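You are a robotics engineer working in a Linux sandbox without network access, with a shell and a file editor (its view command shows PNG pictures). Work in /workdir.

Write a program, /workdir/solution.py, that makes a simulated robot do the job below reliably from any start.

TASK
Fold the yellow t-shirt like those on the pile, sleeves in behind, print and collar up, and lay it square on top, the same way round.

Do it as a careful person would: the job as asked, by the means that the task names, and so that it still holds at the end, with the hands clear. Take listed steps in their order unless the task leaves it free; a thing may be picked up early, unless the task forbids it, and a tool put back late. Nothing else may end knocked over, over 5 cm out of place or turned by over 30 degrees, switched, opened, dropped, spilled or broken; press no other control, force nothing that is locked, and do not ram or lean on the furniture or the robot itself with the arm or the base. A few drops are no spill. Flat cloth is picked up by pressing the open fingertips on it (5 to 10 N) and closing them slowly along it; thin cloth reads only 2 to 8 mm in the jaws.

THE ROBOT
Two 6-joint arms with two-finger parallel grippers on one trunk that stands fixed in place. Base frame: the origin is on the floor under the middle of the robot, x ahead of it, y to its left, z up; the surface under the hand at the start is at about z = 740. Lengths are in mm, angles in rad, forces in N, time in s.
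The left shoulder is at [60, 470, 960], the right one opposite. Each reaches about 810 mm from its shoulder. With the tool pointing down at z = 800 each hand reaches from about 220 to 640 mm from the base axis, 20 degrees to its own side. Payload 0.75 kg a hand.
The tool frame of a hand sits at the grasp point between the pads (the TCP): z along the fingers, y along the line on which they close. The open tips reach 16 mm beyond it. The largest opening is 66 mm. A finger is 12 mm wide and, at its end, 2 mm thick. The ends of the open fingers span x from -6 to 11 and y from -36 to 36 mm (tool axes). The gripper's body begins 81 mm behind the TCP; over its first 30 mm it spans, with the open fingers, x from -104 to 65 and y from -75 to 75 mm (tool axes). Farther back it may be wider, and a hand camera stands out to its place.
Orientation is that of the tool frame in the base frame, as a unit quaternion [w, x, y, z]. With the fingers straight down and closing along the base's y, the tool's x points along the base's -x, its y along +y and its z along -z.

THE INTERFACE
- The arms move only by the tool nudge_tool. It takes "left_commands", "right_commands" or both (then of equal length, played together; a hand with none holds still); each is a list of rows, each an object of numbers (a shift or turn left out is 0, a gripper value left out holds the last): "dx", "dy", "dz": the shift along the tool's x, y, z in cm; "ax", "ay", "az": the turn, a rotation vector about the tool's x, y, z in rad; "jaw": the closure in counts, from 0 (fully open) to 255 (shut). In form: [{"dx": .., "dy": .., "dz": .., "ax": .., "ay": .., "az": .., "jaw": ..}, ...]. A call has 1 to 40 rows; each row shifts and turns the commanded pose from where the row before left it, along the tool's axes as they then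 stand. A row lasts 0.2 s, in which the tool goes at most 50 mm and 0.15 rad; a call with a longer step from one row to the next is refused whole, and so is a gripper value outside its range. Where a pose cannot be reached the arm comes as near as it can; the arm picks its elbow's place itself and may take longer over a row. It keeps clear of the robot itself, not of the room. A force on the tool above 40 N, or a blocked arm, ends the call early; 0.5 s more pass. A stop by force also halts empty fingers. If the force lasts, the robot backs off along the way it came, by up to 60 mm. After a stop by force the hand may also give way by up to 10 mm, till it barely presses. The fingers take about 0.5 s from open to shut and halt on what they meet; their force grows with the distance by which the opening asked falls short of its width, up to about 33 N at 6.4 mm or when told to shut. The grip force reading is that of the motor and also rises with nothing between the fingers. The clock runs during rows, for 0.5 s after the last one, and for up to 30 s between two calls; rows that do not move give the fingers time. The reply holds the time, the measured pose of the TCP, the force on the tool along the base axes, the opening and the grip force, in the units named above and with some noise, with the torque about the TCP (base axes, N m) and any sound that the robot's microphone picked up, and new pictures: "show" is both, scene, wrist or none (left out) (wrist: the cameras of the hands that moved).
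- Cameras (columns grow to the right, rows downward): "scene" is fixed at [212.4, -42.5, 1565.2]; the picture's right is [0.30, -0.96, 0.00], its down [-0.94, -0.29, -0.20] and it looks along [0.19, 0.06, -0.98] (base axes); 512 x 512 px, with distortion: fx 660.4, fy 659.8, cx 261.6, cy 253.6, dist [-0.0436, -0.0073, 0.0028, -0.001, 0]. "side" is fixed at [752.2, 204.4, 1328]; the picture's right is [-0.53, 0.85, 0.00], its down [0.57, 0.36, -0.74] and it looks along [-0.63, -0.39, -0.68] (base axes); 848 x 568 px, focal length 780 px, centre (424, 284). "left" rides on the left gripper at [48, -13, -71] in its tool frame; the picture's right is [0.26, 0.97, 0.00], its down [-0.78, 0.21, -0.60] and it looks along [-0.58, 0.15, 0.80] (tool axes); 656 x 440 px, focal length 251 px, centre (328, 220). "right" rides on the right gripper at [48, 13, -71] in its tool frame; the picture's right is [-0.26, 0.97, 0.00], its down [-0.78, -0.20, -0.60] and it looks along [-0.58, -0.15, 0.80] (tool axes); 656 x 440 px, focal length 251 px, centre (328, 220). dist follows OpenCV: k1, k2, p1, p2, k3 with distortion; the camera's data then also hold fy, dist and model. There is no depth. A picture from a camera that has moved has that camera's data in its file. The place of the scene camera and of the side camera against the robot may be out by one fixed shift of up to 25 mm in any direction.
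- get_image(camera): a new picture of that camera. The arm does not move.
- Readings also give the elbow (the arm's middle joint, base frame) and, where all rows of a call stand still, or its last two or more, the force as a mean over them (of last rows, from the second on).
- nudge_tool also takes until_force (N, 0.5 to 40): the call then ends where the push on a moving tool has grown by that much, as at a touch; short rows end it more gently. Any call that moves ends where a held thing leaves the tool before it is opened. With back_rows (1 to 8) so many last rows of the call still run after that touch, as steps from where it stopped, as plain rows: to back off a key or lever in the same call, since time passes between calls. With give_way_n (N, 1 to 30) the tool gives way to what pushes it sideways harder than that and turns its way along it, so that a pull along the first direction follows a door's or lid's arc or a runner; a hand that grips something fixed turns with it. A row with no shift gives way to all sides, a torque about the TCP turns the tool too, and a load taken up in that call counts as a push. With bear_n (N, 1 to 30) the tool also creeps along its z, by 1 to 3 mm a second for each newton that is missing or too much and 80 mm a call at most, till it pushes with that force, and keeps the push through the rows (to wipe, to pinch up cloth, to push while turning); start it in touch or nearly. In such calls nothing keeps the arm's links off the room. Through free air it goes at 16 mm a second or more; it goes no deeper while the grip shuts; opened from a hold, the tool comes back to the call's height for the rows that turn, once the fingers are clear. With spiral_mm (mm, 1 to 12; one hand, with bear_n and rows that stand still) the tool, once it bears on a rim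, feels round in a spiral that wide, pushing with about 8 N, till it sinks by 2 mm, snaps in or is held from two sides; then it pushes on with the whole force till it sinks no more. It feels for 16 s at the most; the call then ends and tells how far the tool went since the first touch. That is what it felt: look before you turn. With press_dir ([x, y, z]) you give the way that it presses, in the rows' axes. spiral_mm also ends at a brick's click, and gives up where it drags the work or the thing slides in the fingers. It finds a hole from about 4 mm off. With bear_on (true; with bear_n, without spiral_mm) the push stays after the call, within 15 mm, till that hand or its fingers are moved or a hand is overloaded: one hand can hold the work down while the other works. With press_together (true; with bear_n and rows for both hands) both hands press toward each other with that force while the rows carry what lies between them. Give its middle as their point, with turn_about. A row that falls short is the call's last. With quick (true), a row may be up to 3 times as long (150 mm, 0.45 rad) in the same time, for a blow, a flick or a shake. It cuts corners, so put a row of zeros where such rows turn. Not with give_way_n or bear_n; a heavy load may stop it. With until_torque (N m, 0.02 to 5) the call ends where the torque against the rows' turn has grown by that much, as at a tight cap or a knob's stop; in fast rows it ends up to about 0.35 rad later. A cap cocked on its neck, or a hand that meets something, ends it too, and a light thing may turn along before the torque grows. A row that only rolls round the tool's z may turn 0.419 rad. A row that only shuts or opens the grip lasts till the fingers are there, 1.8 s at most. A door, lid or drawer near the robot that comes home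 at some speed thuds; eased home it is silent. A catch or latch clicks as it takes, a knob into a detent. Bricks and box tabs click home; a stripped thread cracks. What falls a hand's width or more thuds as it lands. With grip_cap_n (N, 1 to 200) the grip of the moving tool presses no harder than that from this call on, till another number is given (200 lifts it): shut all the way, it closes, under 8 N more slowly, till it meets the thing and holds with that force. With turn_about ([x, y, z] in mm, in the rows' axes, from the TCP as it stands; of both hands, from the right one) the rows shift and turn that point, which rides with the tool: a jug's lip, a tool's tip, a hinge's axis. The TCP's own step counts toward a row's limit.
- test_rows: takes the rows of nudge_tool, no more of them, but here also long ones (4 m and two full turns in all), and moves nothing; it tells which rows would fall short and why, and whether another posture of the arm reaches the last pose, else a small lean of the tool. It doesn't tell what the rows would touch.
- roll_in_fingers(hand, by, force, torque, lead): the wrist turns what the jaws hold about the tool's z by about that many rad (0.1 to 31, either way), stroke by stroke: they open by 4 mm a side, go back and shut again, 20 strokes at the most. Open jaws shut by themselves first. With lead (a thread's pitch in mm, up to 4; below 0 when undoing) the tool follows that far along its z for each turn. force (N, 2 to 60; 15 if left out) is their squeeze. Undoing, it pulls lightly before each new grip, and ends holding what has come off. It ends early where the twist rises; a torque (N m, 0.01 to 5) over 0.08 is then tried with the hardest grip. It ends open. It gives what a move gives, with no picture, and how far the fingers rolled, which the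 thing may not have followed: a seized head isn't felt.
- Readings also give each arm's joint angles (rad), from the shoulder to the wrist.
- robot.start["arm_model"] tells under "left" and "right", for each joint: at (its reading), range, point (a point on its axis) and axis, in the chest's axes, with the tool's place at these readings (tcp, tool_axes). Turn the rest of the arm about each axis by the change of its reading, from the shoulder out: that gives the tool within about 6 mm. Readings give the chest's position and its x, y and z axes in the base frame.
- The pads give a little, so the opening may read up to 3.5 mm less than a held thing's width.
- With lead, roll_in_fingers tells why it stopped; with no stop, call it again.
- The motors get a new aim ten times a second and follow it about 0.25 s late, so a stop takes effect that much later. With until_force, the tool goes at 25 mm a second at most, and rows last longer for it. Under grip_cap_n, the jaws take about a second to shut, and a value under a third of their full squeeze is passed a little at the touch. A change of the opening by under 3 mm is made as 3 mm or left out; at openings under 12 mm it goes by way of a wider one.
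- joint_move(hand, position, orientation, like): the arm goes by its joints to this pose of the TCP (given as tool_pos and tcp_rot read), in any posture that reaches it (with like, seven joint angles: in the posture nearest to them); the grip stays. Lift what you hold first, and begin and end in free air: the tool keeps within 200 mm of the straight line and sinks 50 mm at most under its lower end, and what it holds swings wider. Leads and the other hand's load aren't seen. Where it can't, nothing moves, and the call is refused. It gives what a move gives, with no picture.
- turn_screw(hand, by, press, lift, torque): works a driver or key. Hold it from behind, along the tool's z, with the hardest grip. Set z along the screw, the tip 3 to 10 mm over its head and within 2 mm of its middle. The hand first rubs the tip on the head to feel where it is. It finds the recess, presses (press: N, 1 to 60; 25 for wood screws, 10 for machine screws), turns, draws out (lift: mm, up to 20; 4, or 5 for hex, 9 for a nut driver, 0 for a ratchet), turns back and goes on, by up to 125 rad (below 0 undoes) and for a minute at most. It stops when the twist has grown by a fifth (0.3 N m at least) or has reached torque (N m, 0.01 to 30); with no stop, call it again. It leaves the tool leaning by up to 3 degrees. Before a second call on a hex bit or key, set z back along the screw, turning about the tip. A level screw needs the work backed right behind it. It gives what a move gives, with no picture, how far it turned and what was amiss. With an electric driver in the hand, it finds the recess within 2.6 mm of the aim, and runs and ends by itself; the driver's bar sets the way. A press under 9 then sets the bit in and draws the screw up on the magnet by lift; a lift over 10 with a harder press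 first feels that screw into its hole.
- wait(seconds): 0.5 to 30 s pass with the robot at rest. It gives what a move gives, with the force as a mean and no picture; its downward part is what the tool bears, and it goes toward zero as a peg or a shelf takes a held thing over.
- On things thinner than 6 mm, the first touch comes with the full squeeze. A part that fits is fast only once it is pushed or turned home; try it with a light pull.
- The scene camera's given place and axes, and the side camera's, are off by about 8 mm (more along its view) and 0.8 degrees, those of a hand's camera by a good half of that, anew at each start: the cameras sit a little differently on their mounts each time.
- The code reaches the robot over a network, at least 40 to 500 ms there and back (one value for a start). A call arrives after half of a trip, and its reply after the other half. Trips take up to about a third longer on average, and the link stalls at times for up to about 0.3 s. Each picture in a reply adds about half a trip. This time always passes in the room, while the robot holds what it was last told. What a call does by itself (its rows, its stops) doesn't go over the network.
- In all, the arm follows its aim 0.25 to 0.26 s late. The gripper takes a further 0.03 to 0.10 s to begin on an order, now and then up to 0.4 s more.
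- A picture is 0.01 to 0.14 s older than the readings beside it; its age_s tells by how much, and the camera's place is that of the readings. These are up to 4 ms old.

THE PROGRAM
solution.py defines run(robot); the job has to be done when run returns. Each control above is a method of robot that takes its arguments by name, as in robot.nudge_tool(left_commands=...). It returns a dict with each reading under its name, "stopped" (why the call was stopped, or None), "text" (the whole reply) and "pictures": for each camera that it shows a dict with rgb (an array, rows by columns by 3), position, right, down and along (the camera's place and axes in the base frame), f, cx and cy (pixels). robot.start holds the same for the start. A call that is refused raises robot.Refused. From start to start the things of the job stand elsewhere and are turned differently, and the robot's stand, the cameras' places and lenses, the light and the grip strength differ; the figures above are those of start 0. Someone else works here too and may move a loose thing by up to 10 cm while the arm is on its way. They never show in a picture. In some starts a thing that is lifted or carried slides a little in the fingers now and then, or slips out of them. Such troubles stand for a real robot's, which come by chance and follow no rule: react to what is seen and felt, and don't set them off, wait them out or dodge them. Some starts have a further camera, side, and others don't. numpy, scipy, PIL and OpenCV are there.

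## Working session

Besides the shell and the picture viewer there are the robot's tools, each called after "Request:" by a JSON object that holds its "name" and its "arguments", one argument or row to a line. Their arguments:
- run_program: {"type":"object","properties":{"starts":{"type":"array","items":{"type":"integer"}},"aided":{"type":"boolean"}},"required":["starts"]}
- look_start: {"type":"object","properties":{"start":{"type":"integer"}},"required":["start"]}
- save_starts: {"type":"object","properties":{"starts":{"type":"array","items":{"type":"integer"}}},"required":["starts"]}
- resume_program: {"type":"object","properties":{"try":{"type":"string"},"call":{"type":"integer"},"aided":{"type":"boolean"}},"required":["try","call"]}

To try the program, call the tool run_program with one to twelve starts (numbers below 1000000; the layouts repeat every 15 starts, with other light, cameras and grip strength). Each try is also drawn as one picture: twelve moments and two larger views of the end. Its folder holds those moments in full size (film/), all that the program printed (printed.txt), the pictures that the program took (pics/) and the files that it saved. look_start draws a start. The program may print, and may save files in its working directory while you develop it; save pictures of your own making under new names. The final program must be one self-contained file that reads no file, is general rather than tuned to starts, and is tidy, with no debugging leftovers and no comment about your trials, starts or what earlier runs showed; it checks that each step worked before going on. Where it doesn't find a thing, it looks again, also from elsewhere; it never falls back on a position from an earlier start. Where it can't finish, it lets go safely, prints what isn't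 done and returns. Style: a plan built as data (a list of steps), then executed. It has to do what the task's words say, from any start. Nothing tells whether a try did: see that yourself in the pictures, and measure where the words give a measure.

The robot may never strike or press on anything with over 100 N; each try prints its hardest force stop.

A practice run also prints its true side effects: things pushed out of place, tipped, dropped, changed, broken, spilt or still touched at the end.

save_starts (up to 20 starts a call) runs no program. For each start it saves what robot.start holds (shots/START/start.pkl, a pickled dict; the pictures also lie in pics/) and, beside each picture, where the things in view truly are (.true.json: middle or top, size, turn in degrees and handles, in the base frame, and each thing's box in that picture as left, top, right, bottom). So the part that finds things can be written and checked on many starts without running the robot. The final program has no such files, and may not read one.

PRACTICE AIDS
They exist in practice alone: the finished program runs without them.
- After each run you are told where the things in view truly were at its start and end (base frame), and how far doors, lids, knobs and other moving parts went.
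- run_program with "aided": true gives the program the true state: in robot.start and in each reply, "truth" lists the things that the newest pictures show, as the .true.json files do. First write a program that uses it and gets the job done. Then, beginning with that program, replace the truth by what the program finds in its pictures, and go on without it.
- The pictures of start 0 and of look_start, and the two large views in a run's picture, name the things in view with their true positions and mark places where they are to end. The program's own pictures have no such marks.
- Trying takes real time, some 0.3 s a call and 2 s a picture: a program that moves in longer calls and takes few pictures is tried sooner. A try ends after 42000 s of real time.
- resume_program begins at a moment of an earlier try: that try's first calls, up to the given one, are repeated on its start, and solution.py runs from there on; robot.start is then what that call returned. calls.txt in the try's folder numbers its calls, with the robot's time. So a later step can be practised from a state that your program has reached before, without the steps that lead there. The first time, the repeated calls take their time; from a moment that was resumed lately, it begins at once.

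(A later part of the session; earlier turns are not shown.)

View /workdir/tmp/m46.png

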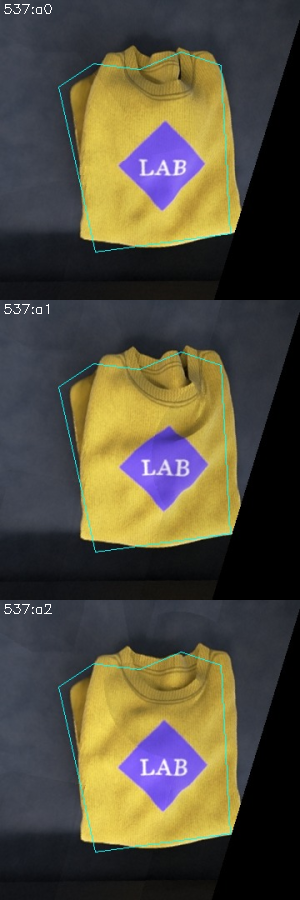

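View /workdir/tmp/m47.png

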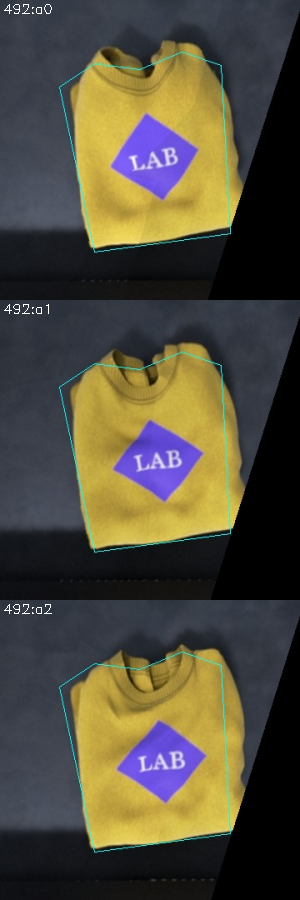

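Request:
{"name": "run_program", "arguments": {
  "starts": [540,541,542,544,545,547,548,549,550,551,552,553],
  "aided": false
}}

```text
start 540: the program ran to its end; ended at 522 s after 332 calls; force stops 0; side effects: none; picture: runs/048_start540/film.png
truly, at the start (base frame, mm): yellow t-shirt middle [450.0, 47.0, 742.0], its own corners (two of the hem, then the upper outer ends) [[217.0, -118.0, 742.0], [220.0, 215.0, 742.0], [567.0, 298.0, 743.0], [563.0, -207.0, 743.0]], the middle of its top edge [653.0, 45.0, 742.0], 100% lying open; folded yellow t-shirt middle [393.0, -441.0, 792.0], turned -79.0 degrees; folded yellow t-shirt middle [405.0, -435.0, 771.0], turned -78.0 degrees; folded yellow t-shirt middle [398.0, -431.0, 750.0], turned -81.0 degrees
truly, at the end (base frame, mm): yellow t-shirt middle [386.0, -445.0, 816.0], its own corners (two of the hem, then the upper outer ends) [[486.0, -386.0, 804.0], [493.0, -472.0, 814.0], [408.0, -400.0, 828.0], [415.0, -477.0, 812.0]], the middle of its top edge [495.0, -432.0, 814.0], 27% lying open; folded yellow t-shirt middle [393.0, -441.0, 792.0], turned -79.0 degrees; folded yellow t-shirt middle [405.0, -435.0, 771.0], turned -78.0 degrees; folded yellow t-shirt middle [398.0, -431.0, 750.0], turned -81.0 degrees

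start 541: the program ran to its end; ended at 522 s after 365 calls; force stops 0; side effects: none; picture: runs/048_start541/film.png
truly, at the start (base frame, mm): yellow t-shirt middle [427.0, -38.0, 742.0], its own corners (two of the hem, then the upper outer ends) [[200.0, -210.0, 742.0], [192.0, 123.0, 742.0], [536.0, 217.0, 743.0], [548.0, -288.0, 743.0]], the middle of its top edge [630.0, -33.0, 742.0], 100% lying open; folded yellow t-shirt middle [373.0, -454.0, 792.0], turned -113.0 degrees; folded yellow t-shirt middle [380.0, -459.0, 771.0], turned -112.0 degrees; folded yellow t-shirt middle [376.0, -449.0, 750.0], turned -114.0 degrees
truly, at the end (base frame, mm): yellow t-shirt middle [371.0, -454.0, 817.0], its own corners (two of the hem, then the upper outer ends) [[477.0, -462.0, 809.0], [418.0, -523.0, 804.0], [408.0, -440.0, 816.0], [375.0, -501.0, 819.0]], the middle of its top edge [465.0, -503.0, 804.0], 27% lying open; folded yellow t-shirt middle [373.0, -454.0, 792.0], turned -113.0 degrees; folded yellow t-shirt middle [380.0, -459.0, 771.0], turned -112.0 degrees; folded yellow t-shirt middle [376.0, -449.0, 750.0], turned -114.0 degrees
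Broke off the step 'fold the far side and sleeve in': the cloth slipped out of the fingers.

start 542: the program ran to its end; ended at 654 s after 329 calls; force stops 0; side effects: none; picture: runs/048_start542/film.png
truly, at the start (base frame, mm): yellow t-shirt middle [441.0, -34.0, 742.0], its own corners (two of the hem, then the upper outer ends) [[199.0, -184.0, 742.0], [221.0, 148.0, 742.0], [573.0, 210.0, 743.0], [538.0, -293.0, 743.0]], the middle of its top edge [643.0, -47.0, 742.0], 100% lying open; folded yellow t-shirt middle [368.0, -488.0, 792.0], turned -88.0 degrees; folded yellow t-shirt middle [380.0, -488.0, 771.0], turned -87.0 degrees; folded yellow t-shirt middle [373.0, -484.0, 750.0], turned -89.0 degrees
truly, at the end (base frame, mm): yellow t-shirt middle [359.0, -488.0, 814.0], its own corners (two of the hem, then the upper outer ends) [[474.0, -453.0, 808.0], [466.0, -520.0, 806.0], [377.0, -441.0, 829.0], [373.0, -537.0, 812.0]], the middle of its top edge [463.0, -477.0, 808.0], 27% lying open; folded yellow t-shirt middle [367.0, -488.0, 792.0], turned -88.0 degrees; folded yellow t-shirt middle [380.0, -488.0, 771.0], turned -87.0 degrees; folded yellow t-shirt middle [373.0, -484.0, 750.0], turned -89.0 degrees

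start 544: the program ran to its end; ended at 465 s after 327 calls; force stops 0; side effects: none; picture: runs/048_start544/film.png
truly, at the start (base frame, mm): yellow t-shirt middle [470.0, 106.0, 742.0], its own corners (two of the hem, then the upper outer ends) [[233.0, -53.0, 742.0], [244.0, 280.0, 742.0], [593.0, 354.0, 743.0], [576.0, -150.0, 743.0]], the middle of its top edge [673.0, 99.0, 742.0], 100% lying open; folded yellow t-shirt middle [351.0, -304.0, 792.0], turned -88.0 degrees; folded yellow t-shirt middle [364.0, -303.0, 771.0], turned -87.0 degrees; folded yellow t-shirt middle [357.0, -300.0, 750.0], turned -89.0 degrees
truly, at the end (base frame, mm): yellow t-shirt middle [348.0, -304.0, 815.0], its own corners (two of the hem, then the upper outer ends) [[456.0, -245.0, 808.0], [468.0, -359.0, 814.0], [372.0, -265.0, 830.0], [371.0, -350.0, 814.0]], the middle of its top edge [456.0, -294.0, 804.0], 28% lying open; folded yellow t-shirt middle [351.0, -304.0, 792.0], turned -88.0 degrees; folded yellow t-shirt middle [364.0, -303.0, 771.0], turned -87.0 degrees; folded yellow t-shirt middle [357.0, -300.0, 750.0], turned -89.0 degrees

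start 545: the program ran to its end; ended at 515 s after 332 calls; force stops 0; side effects: none; picture: runs/048_start545/film.png
truly, at the start (base frame, mm): yellow t-shirt middle [414.0, -38.0, 742.0], its own corners (two of the hem, then the upper outer ends) [[180.0, -201.0, 742.0], [185.0, 132.0, 742.0], [533.0, 212.0, 743.0], [525.0, -292.0, 743.0]], the middle of its top edge [617.0, -42.0, 742.0], 100% lying open; folded yellow t-shirt middle [323.0, -476.0, 792.0], turned -89.0 degrees; folded yellow t-shirt middle [336.0, -476.0, 771.0], turned -88.0 degrees; folded yellow t-shirt middle [328.0, -472.0, 750.0], turned -90.0 degrees
truly, at the end (base frame, mm): yellow t-shirt middle [315.0, -466.0, 814.0], its own corners (two of the hem, then the upper outer ends) [[417.0, -415.0, 807.0], [422.0, -496.0, 810.0], [347.0, -444.0, 817.0], [339.0, -509.0, 812.0]], the middle of its top edge [422.0, -463.0, 804.0], 29% lying open; folded yellow t-shirt middle [323.0, -476.0, 792.0], turned -89.0 degrees; folded yellow t-shirt middle [336.0, -476.0, 771.0], turned -88.0 degrees; folded yellow t-shirt middle [328.0, -472.0, 750.0], turned -90.0 degrees

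start 547: the program ran to its end; ended at 471 s after 335 calls; force stops 0; side effects: none; picture: runs/048_start547/film.png
truly, at the start (base frame, mm): yellow t-shirt middle [436.0, 70.0, 742.0], its own corners (two of the hem, then the upper outer ends) [[205.0, -97.0, 742.0], [204.0, 236.0, 742.0], [550.0, 323.0, 743.0], [552.0, -182.0, 743.0]], the middle of its top edge [639.0, 70.0, 742.0], 100% lying open; folded yellow t-shirt middle [334.0, -373.0, 792.0], turned -111.0 degrees; folded yellow t-shirt middle [342.0, -379.0, 771.0], turned -110.0 degrees; folded yellow t-shirt middle [337.0, -370.0, 750.0], turned -113.0 degrees
truly, at the end (base frame, mm): yellow t-shirt middle [314.0, -364.0, 815.0], its own corners (two of the hem, then the upper outer ends) [[411.0, -380.0, 808.0], [390.0, -463.0, 813.0], [348.0, -331.0, 827.0], [319.0, -410.0, 816.0]], the middle of its top edge [412.0, -414.0, 804.0], 27% lying open; folded yellow t-shirt middle [334.0, -373.0, 792.0], turned -111.0 degrees; folded yellow t-shirt middle [342.0, -379.0, 771.0], turned -110.0 degrees; folded yellow t-shirt middle [337.0, -370.0, 750.0], turned -113.0 degrees

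start 548: the program ran to its end; ended at 642 s after 370 calls; force stops 0; side effects: none; picture: runs/048_start548/film.png
truly, at the start (base frame, mm): yellow t-shirt middle [439.0, 106.0, 742.0], its own corners (two of the hem, then the upper outer ends) [[205.0, -57.0, 742.0], [211.0, 276.0, 742.0], [559.0, 356.0, 743.0], [549.0, -149.0, 743.0]], the middle of its top edge [642.0, 102.0, 742.0], 100% lying open; folded yellow t-shirt middle [465.0, -332.0, 792.0], turned -69.0 degrees; folded yellow t-shirt middle [476.0, -333.0, 771.0], turned -68.0 degrees; folded yellow t-shirt middle [469.0, -328.0, 750.0], turned -70.0 degrees
truly, at the end (base frame, mm): yellow t-shirt middle [462.0, -331.0, 816.0], its own corners (two of the hem, then the upper outer ends) [[538.0, -262.0, 804.0], [572.0, -345.0, 814.0], [477.0, -294.0, 823.0], [494.0, -367.0, 820.0]], the middle of its top edge [566.0, -291.0, 828.0], 27% lying open; folded yellow t-shirt middle [465.0, -333.0, 792.0], turned -69.0 degrees; folded yellow t-shirt middle [476.0, -333.0, 771.0], turned -68.0 degrees; folded yellow t-shirt middle [469.0, -328.0, 750.0], turned -70.0 degrees
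Broke off the step 'fold the far side and sleeve in': the cloth slipped out of the fingers.

start 549: the program ran to its end; ended at 699 s after 382 calls; force stops 0; side effects: none; picture: runs/048_start549/film.png
truly, at the start (base frame, mm): yellow t-shirt middle [429.0, 23.0, 742.0], its own corners (two of the hem, then the upper outer ends) [[181.0, -117.0, 742.0], [217.0, 214.0, 742.0], [569.0, 261.0, 742.0], [515.0, -240.0, 743.0]], the middle of its top edge [631.0, 1.0, 742.0], 100% lying open; folded yellow t-shirt middle [339.0, -400.0, 792.0], turned -69.0 degrees; folded yellow t-shirt middle [350.0, -401.0, 771.0], turned -68.0 degrees; folded yellow t-shirt middle [342.0, -396.0, 750.0], turned -70.0 degrees
truly, at the end (base frame, mm): yellow t-shirt middle [332.0, -399.0, 815.0], its own corners (two of the hem, then the upper outer ends) [[400.0, -334.0, 805.0], [441.0, -470.0, 785.0], [358.0, -337.0, 823.0], [385.0, -412.0, 808.0]], the middle of its top edge [413.0, -366.0, 804.0], 29% lying open; folded yellow t-shirt middle [339.0, -400.0, 792.0], turned -69.0 degrees; folded yellow t-shirt middle [350.0, -401.0, 771.0], turned -68.0 degrees; folded yellow t-shirt middle [342.0, -396.0, 750.0], turned -70.0 degrees
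Gave up: the step's check keeps failing. Not done: leave it neat, with no crease in the print.

start 550: the program ran to its end; ended at 516 s after 330 calls; force stops 0; side effects: none; picture: runs/048_start550/film.png
truly, at the start (base frame, mm): yellow t-shirt middle [447.0, 139.0, 742.0], its own corners (two of the hem, then the upper outer ends) [[228.0, -43.0, 742.0], [204.0, 289.0, 742.0], [544.0, 399.0, 743.0], [580.0, -104.0, 743.0]], the middle of its top edge [649.0, 154.0, 742.0], 100% lying open; folded yellow t-shirt middle [399.0, -294.0, 792.0], turned -95.0 degrees; folded yellow t-shirt middle [409.0, -300.0, 771.0], turned -94.0 degrees; folded yellow t-shirt middle [403.0, -296.0, 750.0], turned -96.0 degrees
truly, at the end (base frame, mm): yellow t-shirt middle [394.0, -298.0, 815.0], its own corners (two of the hem, then the upper outer ends) [[505.0, -271.0, 814.0], [484.0, -398.0, 815.0], [431.0, -274.0, 831.0], [407.0, -347.0, 810.0]], the middle of its top edge [499.0, -306.0, 805.0], 28% lying open; folded yellow t-shirt middle [399.0, -294.0, 792.0], turned -95.0 degrees; folded yellow t-shirt middle [409.0, -300.0, 771.0], turned -94.0 degrees; folded yellow t-shirt middle [403.0, -296.0, 750.0], turned -96.0 degrees

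start 551: the program ran to its end; ended at 458 s after 328 calls; force stops 0; side effects: none; picture: runs/048_start551/film.png
truly, at the start (base frame, mm): yellow t-shirt middle [459.0, 93.0, 742.0], its own corners (two of the hem, then the upper outer ends) [[229.0, -75.0, 742.0], [227.0, 258.0, 742.0], [572.0, 346.0, 743.0], [576.0, -159.0, 743.0]], the middle of its top edge [662.0, 94.0, 742.0], 100% lying open; folded yellow t-shirt middle [421.0, -396.0, 792.0], turned -105.0 degrees; folded yellow t-shirt middle [430.0, -405.0, 771.0], turned -103.0 degrees; folded yellow t-shirt middle [425.0, -396.0, 750.0], turned -106.0 degrees
truly, at the end (base frame, mm): yellow t-shirt middle [409.0, -397.0, 816.0], its own corners (two of the hem, then the upper outer ends) [[529.0, -387.0, 805.0], [460.0, -476.0, 807.0], [457.0, -375.0, 824.0], [411.0, -445.0, 821.0]], the middle of its top edge [502.0, -444.0, 807.0], 27% lying open; folded yellow t-shirt middle [421.0, -396.0, 792.0], turned -105.0 degrees; folded yellow t-shirt middle [430.0, -405.0, 771.0], turned -103.0 degrees; folded yellow t-shirt middle [425.0, -396.0, 750.0], turned -106.0 degrees
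Gave up: the step's check keeps failing. Not done: leave it neat, with no crease in the print.

start 552: the program ran to its end; ended at 528 s after 331 calls; force stops 0; side effects: none; picture: runs/048_start552/film.png
truly, at the start (base frame, mm): yellow t-shirt middle [437.0, 91.0, 742.0], its own corners (two of the hem, then the upper outer ends) [[192.0, -55.0, 742.0], [222.0, 277.0, 742.0], [574.0, 331.0, 743.0], [525.0, -169.0, 742.0]], the middle of its top edge [639.0, 72.0, 742.0], 100% lying open; folded yellow t-shirt middle [352.0, -350.0, 792.0], turned -84.0 degrees; folded yellow t-shirt middle [365.0, -345.0, 771.0], turned -83.0 degrees; folded yellow t-shirt middle [358.0, -342.0, 750.0], turned -86.0 degrees
truly, at the end (base frame, mm): yellow t-shirt middle [346.0, -355.0, 816.0], its own corners (two of the hem, then the upper outer ends) [[424.0, -301.0, 804.0], [449.0, -413.0, 810.0], [371.0, -321.0, 828.0], [372.0, -397.0, 810.0]], the middle of its top edge [454.0, -341.0, 804.0], 27% lying open; folded yellow t-shirt middle [352.0, -350.0, 792.0], turned -84.0 degrees; folded yellow t-shirt middle [365.0, -345.0, 771.0], turned -83.0 degrees; folded yellow t-shirt middle [358.0, -342.0, 750.0], turned -86.0 degrees

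start 553: the program ran to its end; ended at 470 s after 330 calls; force stops 0; side effects: none; picture: runs/048_start553/film.png
truly, at the start (base frame, mm): yellow t-shirt middle [431.0, 71.0, 742.0], its own corners (two of the hem, then the upper outer ends) [[184.0, -71.0, 742.0], [217.0, 260.0, 742.0], [571.0, 311.0, 743.0], [520.0, -191.0, 743.0]], the middle of its top edge [633.0, 51.0, 742.0], 100% lying open; folded yellow t-shirt middle [359.0, -326.0, 792.0], turned -75.0 degrees; folded yellow t-shirt middle [371.0, -323.0, 771.0], turned -74.0 degrees; folded yellow t-shirt middle [364.0, -318.0, 750.0], turned -77.0 degrees
truly, at the end (base frame, mm): yellow t-shirt middle [359.0, -321.0, 815.0], its own corners (two of the hem, then the upper outer ends) [[435.0, -249.0, 804.0], [462.0, -328.0, 809.0], [379.0, -276.0, 835.0], [391.0, -351.0, 814.0]], the middle of its top edge [461.0, -288.0, 804.0], 28% lying open; folded yellow t-shirt middle [359.0, -326.0, 792.0], turned -75.0 degrees; folded yellow t-shirt middle [371.0, -323.0, 771.0], turned -74.0 degrees; folded yellow t-shirt middle [364.0, -318.0, 750.0], turned -77.0 degrees
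```

```bash
cd /workdir && OMP_NUM_THREADS=1 python3 dev/judge.py 048; cp tmp/m.png tmp/j48.png; cat dev/judge.py; cat dev/obl.py; ls dev
```

```text
540 pile 221x178 shirt u [  3 221] v [-100   92] size 218x192 30:-100..88 110:-95..92 190:-94..78 print 0.95 off [11.4 -7.1] turn 0
541 pile 223x181 shirt u [  5 231] v [-101  101] size 226x202 30:-89..82 110:-97..88 190:-94..85 print 0.86 off [28.7 -7.7] turn -5
542 pile 222x180 shirt u [  3 225] v [-98  97] size 222x195 30:-97..96 110:-92..96 190:-87..87 print 0.98 off [5.4 2. ] turn 3
544 pile 223x179 shirt u [  7 237] v [-100   95] size 230x195 30:-96..91 110:-98..94 190:-96..92 print 1.02 off [13.8 -4. ] turn 2
545 pile 220x179 shirt u [  1 224] v [-93 110] size 223x203 30:-90..108 110:-91..106 190:-88..105 print 1.00 off [6.2 4.5] turn 1
547 pile 221x181 shirt u [-12 210] v [-99 101] size 222x200 30:-92..100 110:-98..93 190:-93..75 print 1.00 off [-2.8 -4.5] turn -4
548 pile 223x180 shirt u [  6 227] v [-97  99] size 221x196 30:-95..98 110:-95..94 190:-94..83 print 1.01 off [13.2 -0.8] turn -2
549 pile 222x179 shirt u [ -9 217] v [-112  103] size 226x215 30:-98..100 110:-107..102 190:-72..92 print 0.82 off [7.4 0.8] turn 0
550 pile 222x179 shirt u [  3 232] v [-109  101] size 229x210 30:-93..101 110:-102..93 190:-108..79 print 0.99 off [12.8 -2. ] turn -2
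551 pile 222x181 shirt u [ -9 222] v [-111  101] size 231x212 30:-93..98 110:-107..90 190:-98..77 print 0.93 off [ 9.3 -9.6] turn -10
552 pile 225x181 shirt u [ -2 227] v [-102   91] size 229x193 30:-100..90 110:-101..90 190:-99..85 print 0.97 off [14.3 -6.8] turn 2
553 pile 221x178 shirt u [ 10 232] v [-101  102] size 222x203 30:-100..101 110:-89..100 190:-82..100 print 0.95 off [20.7  0.4] turn 4
"""judge.py run: measure unaided tries from their own pictures (joints rebuilt from the cameras' places)"""
import sys,glob,json,pickle,os
exec(open('/workdir/dev/n2.py').read().split("if __name__=='__main__':\n  ims")[0])
sys.path.insert(0,'/workdir/dev'); import util
S0=util.load(0)
def rebuild(d,state=False):
    arms={h:Arm(h,S0) for h in HANDS}; cam={}
    for h,a in arms.items():
        p,R=a.forward(a.joints)[:2]; c=S0['pictures'][h]; cam[h]=(R.T@(c['position']-p),R.T@np.array([c['right'],c['down'],c['along']]).T)
    files=sorted(glob.glob(d+'/pics/*.png')); names=sorted({f.split('_')[-1][:-4] for f in files}); mounts={n:np.zeros(6) for n in names}
    def pic(f):
        c=json.load(open(f[:-3]+'json')); c['rgb']=cv2.imread(f)[:,:,::-1].copy(); return c
    def place(h,c):
        R=np.array([c['right'],c['down'],c['along']]).T@cam[h][1].T; R=Rotation.from_matrix(R).as_matrix(); p=c['position']-R@cam[h][0]; f=R[:,2]
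        tilt=np.degrees(np.arccos(np.clip(-f[2],-1,1)))*unit(heading(f)); tip=p+16*f; a=arms[h]; o=a.offsets; a.offsets=np.zeros(6)
        goal=pose(tip,tip[2],a.yaw_near(tip,heading(turn([-tilt[1],tilt[0],0])@-R[:,0]),360),tilt)
        for q in np.linspace(a.actual(),goal,8): a.joints=a.joints_for(q,a.joints)
        a.offsets=o
    files=[f for f in files if '/000_' not in f]; n=lambda f:f.split('_')[-1][:-4]; views=[]; k=0; pairs=0
    while pairs<9:
        group=[files[k],files[k+1]]; k+=2; pairs+=1
        while n(files[k]) not in HANDS: group.append(files[k]); k+=1
        P=[pic(f) for f in group]
        for f,c in zip(group[:2],P): place(n(f),c)
        views+=[View(n(f),c,arms,mounts[n(f)]) for f,c in zip(group,P)]
    first=views[:6+len(names)-2]
    fr,ag=calibrate(views,arms,mounts,Map(first,(440,40),460,step=4).search(SHIRT,range(-180,180,4)))
    place('left',dict(position=np.array(pic(files[0])['position']),**{k:pic(files[0])[k] for k in('right','down','along')}))
    def rv(fs):
        out=[]
        for f in fs: c=pic(f); place('right',c); out.append(View('right',c,{'right':arms['right']},mounts['right']))
        return out
    j=max(i for i,f in enumerate(files) if n(f)=='scene' and i>8 and all(n(g)=='right' for g in files[i-8:i]))
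    if state:
        k=max(i for i in range(j-8) if n(files[i])=='scene')-2; views=[]
        while k<j-8:
            group=[files[k],files[k+1]]; k+=2
            while n(files[k]) not in HANDS: group.append(files[k]); k+=1
            P=[pic(f) for f in group]
            for f,c in zip(group[:2],P): place(n(f),c)
            views+=[View(n(f),c,arms,mounts[n(f)]) for f,c in zip(group,P)]
        calls=[int(l.split()[0]) for l in open(d+'/calls.txt') if 'get_image' in l]
        return views,rv(files[j-8:j-1]),arms,mounts,calls[j-2]
    before=rv(files[j-8:j-1]); after=rv(files[-7:]); return before,after,ag
def mosaic(views,F,z,r=150):
    t=np.arange(r,-r,-1.); V,U=np.meshgrid(t,t+114); P=np.dstack([F.world(np.stack([U,V],-1)),np.full(U.shape,z)]); best=np.zeros(U.shape); out=np.zeros(U.shape+(3,),np.uint8)
    for v in views:
        px=v.pixels(P).astype(np.float32); ok=cv2.remap((1-v.hidden).astype(np.float32),px,None,1)>.99; d=v.placed()[0]-P
        w=ok*(d[...,2]/np.linalg.norm(d,axis=-1)); k=w>best; out[k]=cv2.remap(v.rgb,px,None,1)[k]; best=np.maximum(best,w)
    return out[:,:,::-1].copy()
def one(d):
    s=d.split('start')[-1]; before,after,ag=rebuild(d)
    patch=Map(before[:3],(400,-400),330,800).print_patch(); old=pile_in(before,patch.middle); new=pile_in(after,patch.middle); F=old.box.frame
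    o=hull(after,F,old.top+18,old.top+26); lab=cv2.connectedComponents(o.astype(np.uint8))[1]; o=lab==lab[150,140]
    ext=lambda r:(np.flatnonzero(r)[[0,-1]] if r.any() else np.array([0,0])); U=ext(o.any(1))-40; Vv=ext(o.any(0))-140
    txt=f"{s} pile {old.box.length:.0f}x{old.box.width:.0f} shirt u {U} v {Vv} size {np.ptp(U)}x{np.ptp(Vv)} "+' '.join('%d:%d..%d'%(u,*(ext(o[u+40])-140)) for u in (30,110,190))+(' print %.2f off %s turn %.0f'%(new.patch.area/old.patch.area,F.local(new.patch.middle)-F.local(old.patch.middle),wrap(new.patch.turn-old.patch.turn,90)) if new else ' None')
    im=mosaic(after,F,old.top+26); cv2.rectangle(im,(150-95,150-115),(150+95,150+114),(255,255,0),1); cv2.putText(im,s,(3,14),0,.5,(255,255,255),1)
    pickle.dump((before,after,old),open(d+'/judge.pkl','wb')) if 0 else None
    return txt,im
if __name__=='__main__':
    from multiprocessing import Pool
    cv2.setNumThreads(1)
    ds=[d for r in sys.argv[1].split(',') for d in sorted(glob.glob(f'/workdir/runs/{r}_start*'))]
    with Pool(2) as p: R=p.map(one,ds)
    for t,_ in R: print(t)
    ims=[i for _,i in R]
    while len(ims)%4: ims.append(ims[0]*0)
    cv2.imwrite('/workdir/tmp/m.png',np.vstack([np.hstack(ims[k:k+4]) for k in range(0,len(ims),4)]))
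"""obl.py run [idx,idx]: crops of the last survey's raw pictures"""
import sys,glob,cv2,numpy as np
run=sys.argv[1]; idx=[int(i) for i in (sys.argv[2] if len(sys.argv)>2 else '-3,-2,-1').split(',')]
ims=[]
for d in sorted(glob.glob(f'/workdir/runs/{run}_start*')):
    fs=sorted(glob.glob(d+'/pics/*_right.png'))
    for i in idx:
        im=cv2.imread(fs[i]); b,g,r=cv2.split(im.astype(int)); m=((r-b>.35*r)&(r>60)&(g>.58*r)).astype(np.uint8)
        n,lab,st,_=cv2.connectedComponentsWithStats(m); k=1+st[1:,4].argmax(); x,y,w,h=st[k,:4]; s=max(w,h)//2+12
        p=np.pad(im,((200,200),(200,200),(0,0))); c=p[200+y+h//2-s:200+y+h//2+s,200+x+w//2-s:200+x+w//2+s]
        c=cv2.resize(c,(200,200),interpolation=cv2.INTER_AREA); cv2.putText(c,d[-3:],(3,13),0,.45,(255,255,255),1); ims.append(c)
n=9 if len(idx)==3 else 8
while len(ims)%n: ims.append(ims[0]*0)
cv2.imwrite('/workdir/tmp/m.png',np.vstack([np.hstack(ims[k:k+n]) for k in range(0,len(ims),n)]))
air.py
bite.py
cal.py
chk.py
common.py
cor.py
dumped.py
e1.py
e10.py
e11.py
e12.py
e13.py
e2.py
e3.py
e4.py
e5.py
e6.py
e7.py
e8.py
e9.py
eye.py
fake.py
fakel.py
fe.py
fem.py
fem2.py
fin.py
fit1.py
fit2.py
fit3.py
fit4.py
flap.py
grip.py
halfstat.py
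hang.py
harness.py
hem.py
judge.py
k1.py
k2.py
lib0.py
lib1.py
mkl.py
mkres.py
mks.py
mku.py
mont.py
n1.py
n2.py
near.py
obl.py
off.py
over.py
pk.py
r.sh
reg.py
row.py
seq.py
sheet.py
slip.py
tri.py
turn.py
util.py
v16.py
v18.py
v27.py
v31.py
v32.py
v33.py
v34.py
v35.py
v39.py
v40.py
v42.py
x1.py
x2.py
x3.py
x4.py
x5.py
```

View /workdir/tmp/j48.png

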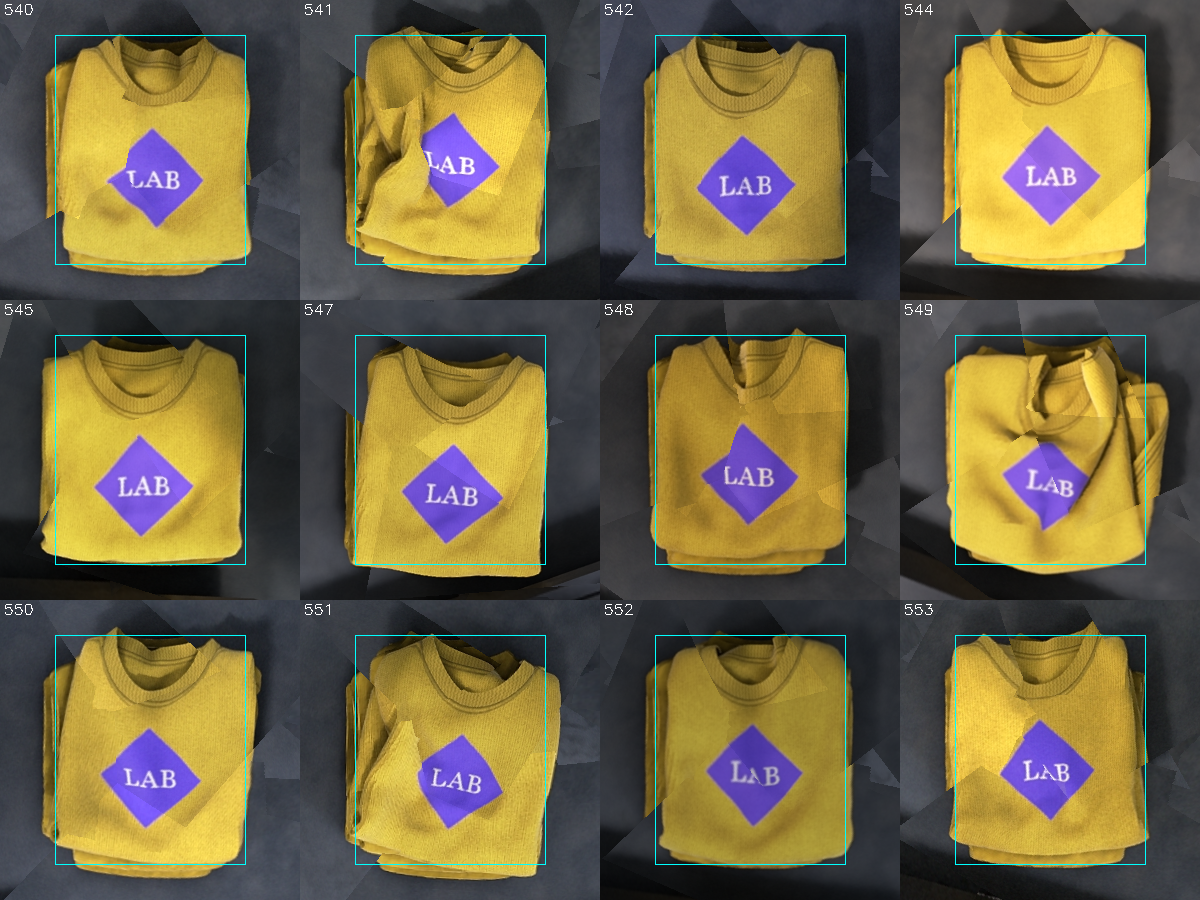

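```bash
cd /workdir && python3 dev/obl.py 048 -3,-2,-1; cp tmp/m.png tmp/o48.png; cat dev/seq.py; cat dev/v34.py | head -80; cat dev/harness.py; cat mk.sh; cat dev/mku.py
```

```text
"""seq.py dirs -> all 'end' pictures of each in a row, and the truth"""
import sys,glob,re,cv2,numpy as np
rows=[]; W=240
for p in sys.argv[1:]:
  for d in sorted(glob.glob(f'/workdir/runs/{p}*')):
    ims=[cv2.resize(cv2.imread(f)[25:-25,25:-25],(W,W),interpolation=cv2.INTER_AREA) for f in sorted(glob.glob(d+'/s*_end.jpg'))]
    for i,im in enumerate(ims): cv2.putText(im,d.split('/')[-1].replace('start','')+f':{i}',(3,13),0,.45,(255,255,255),1)
    rows+=ims; o=[]
    for l in open(d+'/log.txt'):
        if l.startswith('TRUTH end '): P=eval(l[l.index('} [[')+2:]); f=lambda p:'%d,%d,%d'%tuple(p); o.append(f"{re.search(r'top_z.: (\d+)',l)[1]} h {f(P[0])} {f(P[1])} n {f(P[4])}")
    print(d.split('/')[-1],' | '.join(o))
while len(rows)%6: rows.append(rows[0]*0)
cv2.imwrite('/workdir/tmp/m.png',np.vstack([np.hstack(rows[k:k+6]) for k in range(0,len(rows),6)]))
VARIANTS={}
def setup(v): pass
# ======== dev harness
import pickle, time, traceback
np.set_printoptions(precision=1,suppress=True,linewidth=220)
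LOG=open('log.txt','w')
def log(*a): print(*a,file=LOG,flush=True)
LAYOUT={(450,47):0,(427,-38):1,(441,-34):2,(462,154):3,(470,106):4,(414,-38):5,(427,-68):6,(436,70):7,(439,106):8,(429,23):9,(447,139):10,(459,93):11,(437,91):12,(431,71):13,(462,153):14}
def layout(robot):
    c=np.array(robot.start['truth'][0]['centre'][:2]); return LAYOUT[min(LAYOUT,key=lambda k:np.linalg.norm(c-k))]
class Spy:
    def __init__(s,robot): s.r=robot; s.start=robot.start; s.Refused=robot.Refused; s.calls=0; s.truth=robot.start.get('truth'); s.last=robot.start; s.n=0
    def __getattr__(s,k):
        def f(**kw):
            s.calls+=1; r=getattr(s.r,k)(**kw)
            if r.get('truth'): s.truth=r['truth']
            if k!='get_image': s.last=r
            return r
        return f
_play=Body.play
def play(self,paths,openings=None,**o):
    who=[f.name for f in traceback.extract_stack()[-5:-1] if f.name not in('<dictcomp>','run')]
    try: _play(self,paths,openings,**o)
    except Trouble as e: log('   !!',e); print('!!',who[-3:],str(e)[:90]); raise
    finally:
        l=self.robot.last
        if 'travel' not in who or max(np.abs(self.actual(h)-self.aim(h))[:3].max() for h in paths)>14 and who[-1]=='hold':
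            log(f"#{self.robot.calls} t={l['time_s']:.0f} w={time.time()%10000:.0f}",'>'.join(who[-3:]),' | '.join(f"{h[0]} {self.actual(h)} e{(self.actual(h)-self.aim(h))[:3]} Fz{l[h+'_wrist_force'][2]} o{l[h+'_opening']}" for h in paths))
Body.play=play
def save(b,tag,rgb):
    b.robot.n+=1; cv2.imwrite(f's{b.robot.n:02d}_{tag}.jpg',rgb[:,:,::-1],[1,92])
def snap(b,tag,*cams):
    for c in cams:
        if c in b.mounts: save(b,tag+'_'+c,b.view(c).rgb)
def mosaic(views,centre,r,z=CLOTH,step=1.0):
    t=np.arange(r,-r,-step); Y,X=np.meshgrid(centre[1]+t,centre[0]+t); P=np.dstack([X,Y,np.full_like(X,z)]); best=np.zeros(X.shape); out=np.zeros(X.shape+(3,),np.uint8)
    for v in views:
        px=v.pixels(P).astype(np.float32); ok=cv2.remap((1-v.hidden).astype(np.float32),px,None,1)>.99; d=v.placed()[0]-P
        w=ok*(d[...,2]/np.linalg.norm(d,axis=-1))*(2 if v.name=='scene' else 1); k=w>best; out[k]=cv2.remap(v.rgb,px,None,1)[k]; best=np.maximum(best,w)
    return out
def show(b,tag,views,centre,r=330,polys=(),z=CLOTH,m=None):
    im=mosaic(views,centre,r,z); f=lambda xy:np.round(np.c_[centre[1]+r-xy[:,1],centre[0]+r-xy[:,0]]).astype(np.int32)
    for p in polys: cv2.polylines(im,[f(np.array(p))],True,(0,255,255),1)
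    if m is not None:
        for x,y in f(m.edge())[::2]: cv2.circle(im,(int(x),int(y)),0,(255,0,0),-1)
    save(b,tag,im)
def dump(b,tag,views,**extra):
    vs=[]
    for v in views:
        d=dict(v.__dict__); d['rgb']=cv2.imencode('.jpg',v.rgb,[1,95])[1]; d['hidden']=cv2.imencode('.png',v.hidden)[1]; d['arm']=None; del d['yellow'],d['purple']; vs.append(d)
    pickle.dump(dict(views=vs,arms={h:dict(a.__dict__) for h,a in b.arms.items()},mounts=b.mounts,calls=b.robot.calls,truth=b.robot.truth,**extra),open(tag+'.pkl','wb'))
def tlog(b,tag,F=None):
    t=[t for t in b.robot.truth or [] if t['name']=='yellow t-shirt']
    if t:
        t=t[0]; P=np.array(t['own_corners']+[t['neck']]) if 'own_corners' in t else None
        log('TRUTH',tag,'calls',b.robot.calls,{k:v for k,v in t.items() if k not in('name','own_corners','corners','neck')},None if P is None else (np.c_[F.local(P),P[:,2]] if F else P).round().tolist())
def pano(b,tag,pile,top,h=300):
    R='right'; arm=b.arms[R]; c=pile.middle(); vs=[]
    for t in (-18,-2,14,30):
        p=pose((0,0),0,90,t*unit(90)); p[:3]=np.r_[c,top+h]-axes_of(p)@np.array([48,13,-71-TIP]); b.travel({R:arm.eased(p)}); vs.append(b.view(R))
    show(b,tag,vs,c,180,[pile.frame.world(pile.polygon())],z=top+12); return vs
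#!/bin/sh
cd /workdir
if [ $# -eq 0 ]; then cat src/a_geometry.py src/b_vision.py src/c_body.py src/d_job.py > solution.py
else cat src/a_geometry.py src/b_vision.py src/c_body.py src/d_job.py dev/harness.py dev/over.py "$@" > solution.py; fi
"""mku.py 'run_start ...' exp.py 'settings' -> solution.py that goes on after an unaided try's last picture"""
import sys,base64,zlib
names,exp=sys.argv[1:3]; sett=sys.argv[3] if len(sys.argv)>3 else '{}'
exec(open('/workdir/dev/judge.py').read().split("if __name__=='__main__':\n    from")[0])
ST=[]
for nm in names.split():
    d='/workdir/runs/'+nm
    if not os.path.exists(d+'/st.pkl'):
        before,after,ag=rebuild(d); views,pv,arms,mounts,c=rebuild(d,True)
        old=pile_in(before,Map(before[:3],(400,-400),330,800).print_patch().middle); arms['right'].joints=after[-1].joints
        pickle.dump(dict(arms={h:dict(a.__dict__) for h,a in arms.items()},mounts=mounts,pile=[*old.box.middle(),old.box.frame.yaw,*old.box[1:],old.top,*old.patch.middle,*old.patch[1:]]),open(d+'/st.pkl','wb'))
    ST.append(pickle.load(open(d+'/st.pkl','rb'))); print(nm,'resume at',[int(l.split()[0]) for l in open(d+'/calls.txt') if 'get_image' in l][-1])
src=''.join(open('/workdir/'+f).read() for f in ['src/a_geometry.py','src/b_vision.py','src/c_body.py','src/d_job.py','dev/harness.py','dev/over.py',exp])
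src+=f'''
import base64,zlib
STS=pickle.loads(zlib.decompress(base64.b64decode({base64.b64encode(zlib.compress(pickle.dumps(ST)))!r})))
def run(robot):
    V.update({sett}); log(V)
    ST=min(STS,key=lambda s:np.abs(s['arms']['right']['joints']-np.array(robot.start['right_joint angles'])[Arm.JOINTS]).sum())
    b=Body.__new__(Body); b.robot=Spy(robot); b.mounts=ST['mounts']; b.arms={{}}
    for h,a in ST['arms'].items(): m=b.arms[h]=Arm.__new__(Arm); m.__dict__.update(a); m.read(robot.start); m.command=m.joints
    box=lambda n:Box(Frame.placing((n[3]/2,0),n[:2],n[2]),*n[3:6])
    j=Job.__new__(Job); JOB.append(j); j.body=b; j.map=None
    p=ST['pile']; j.pile=Pile(box(p),p[6],Patch(np.array(p[7:9]),p[9],p[10])); j.tag='neat'; j.pviews=[]
    go(j)
'''
open('/workdir/solution.py','w').write(src)
```

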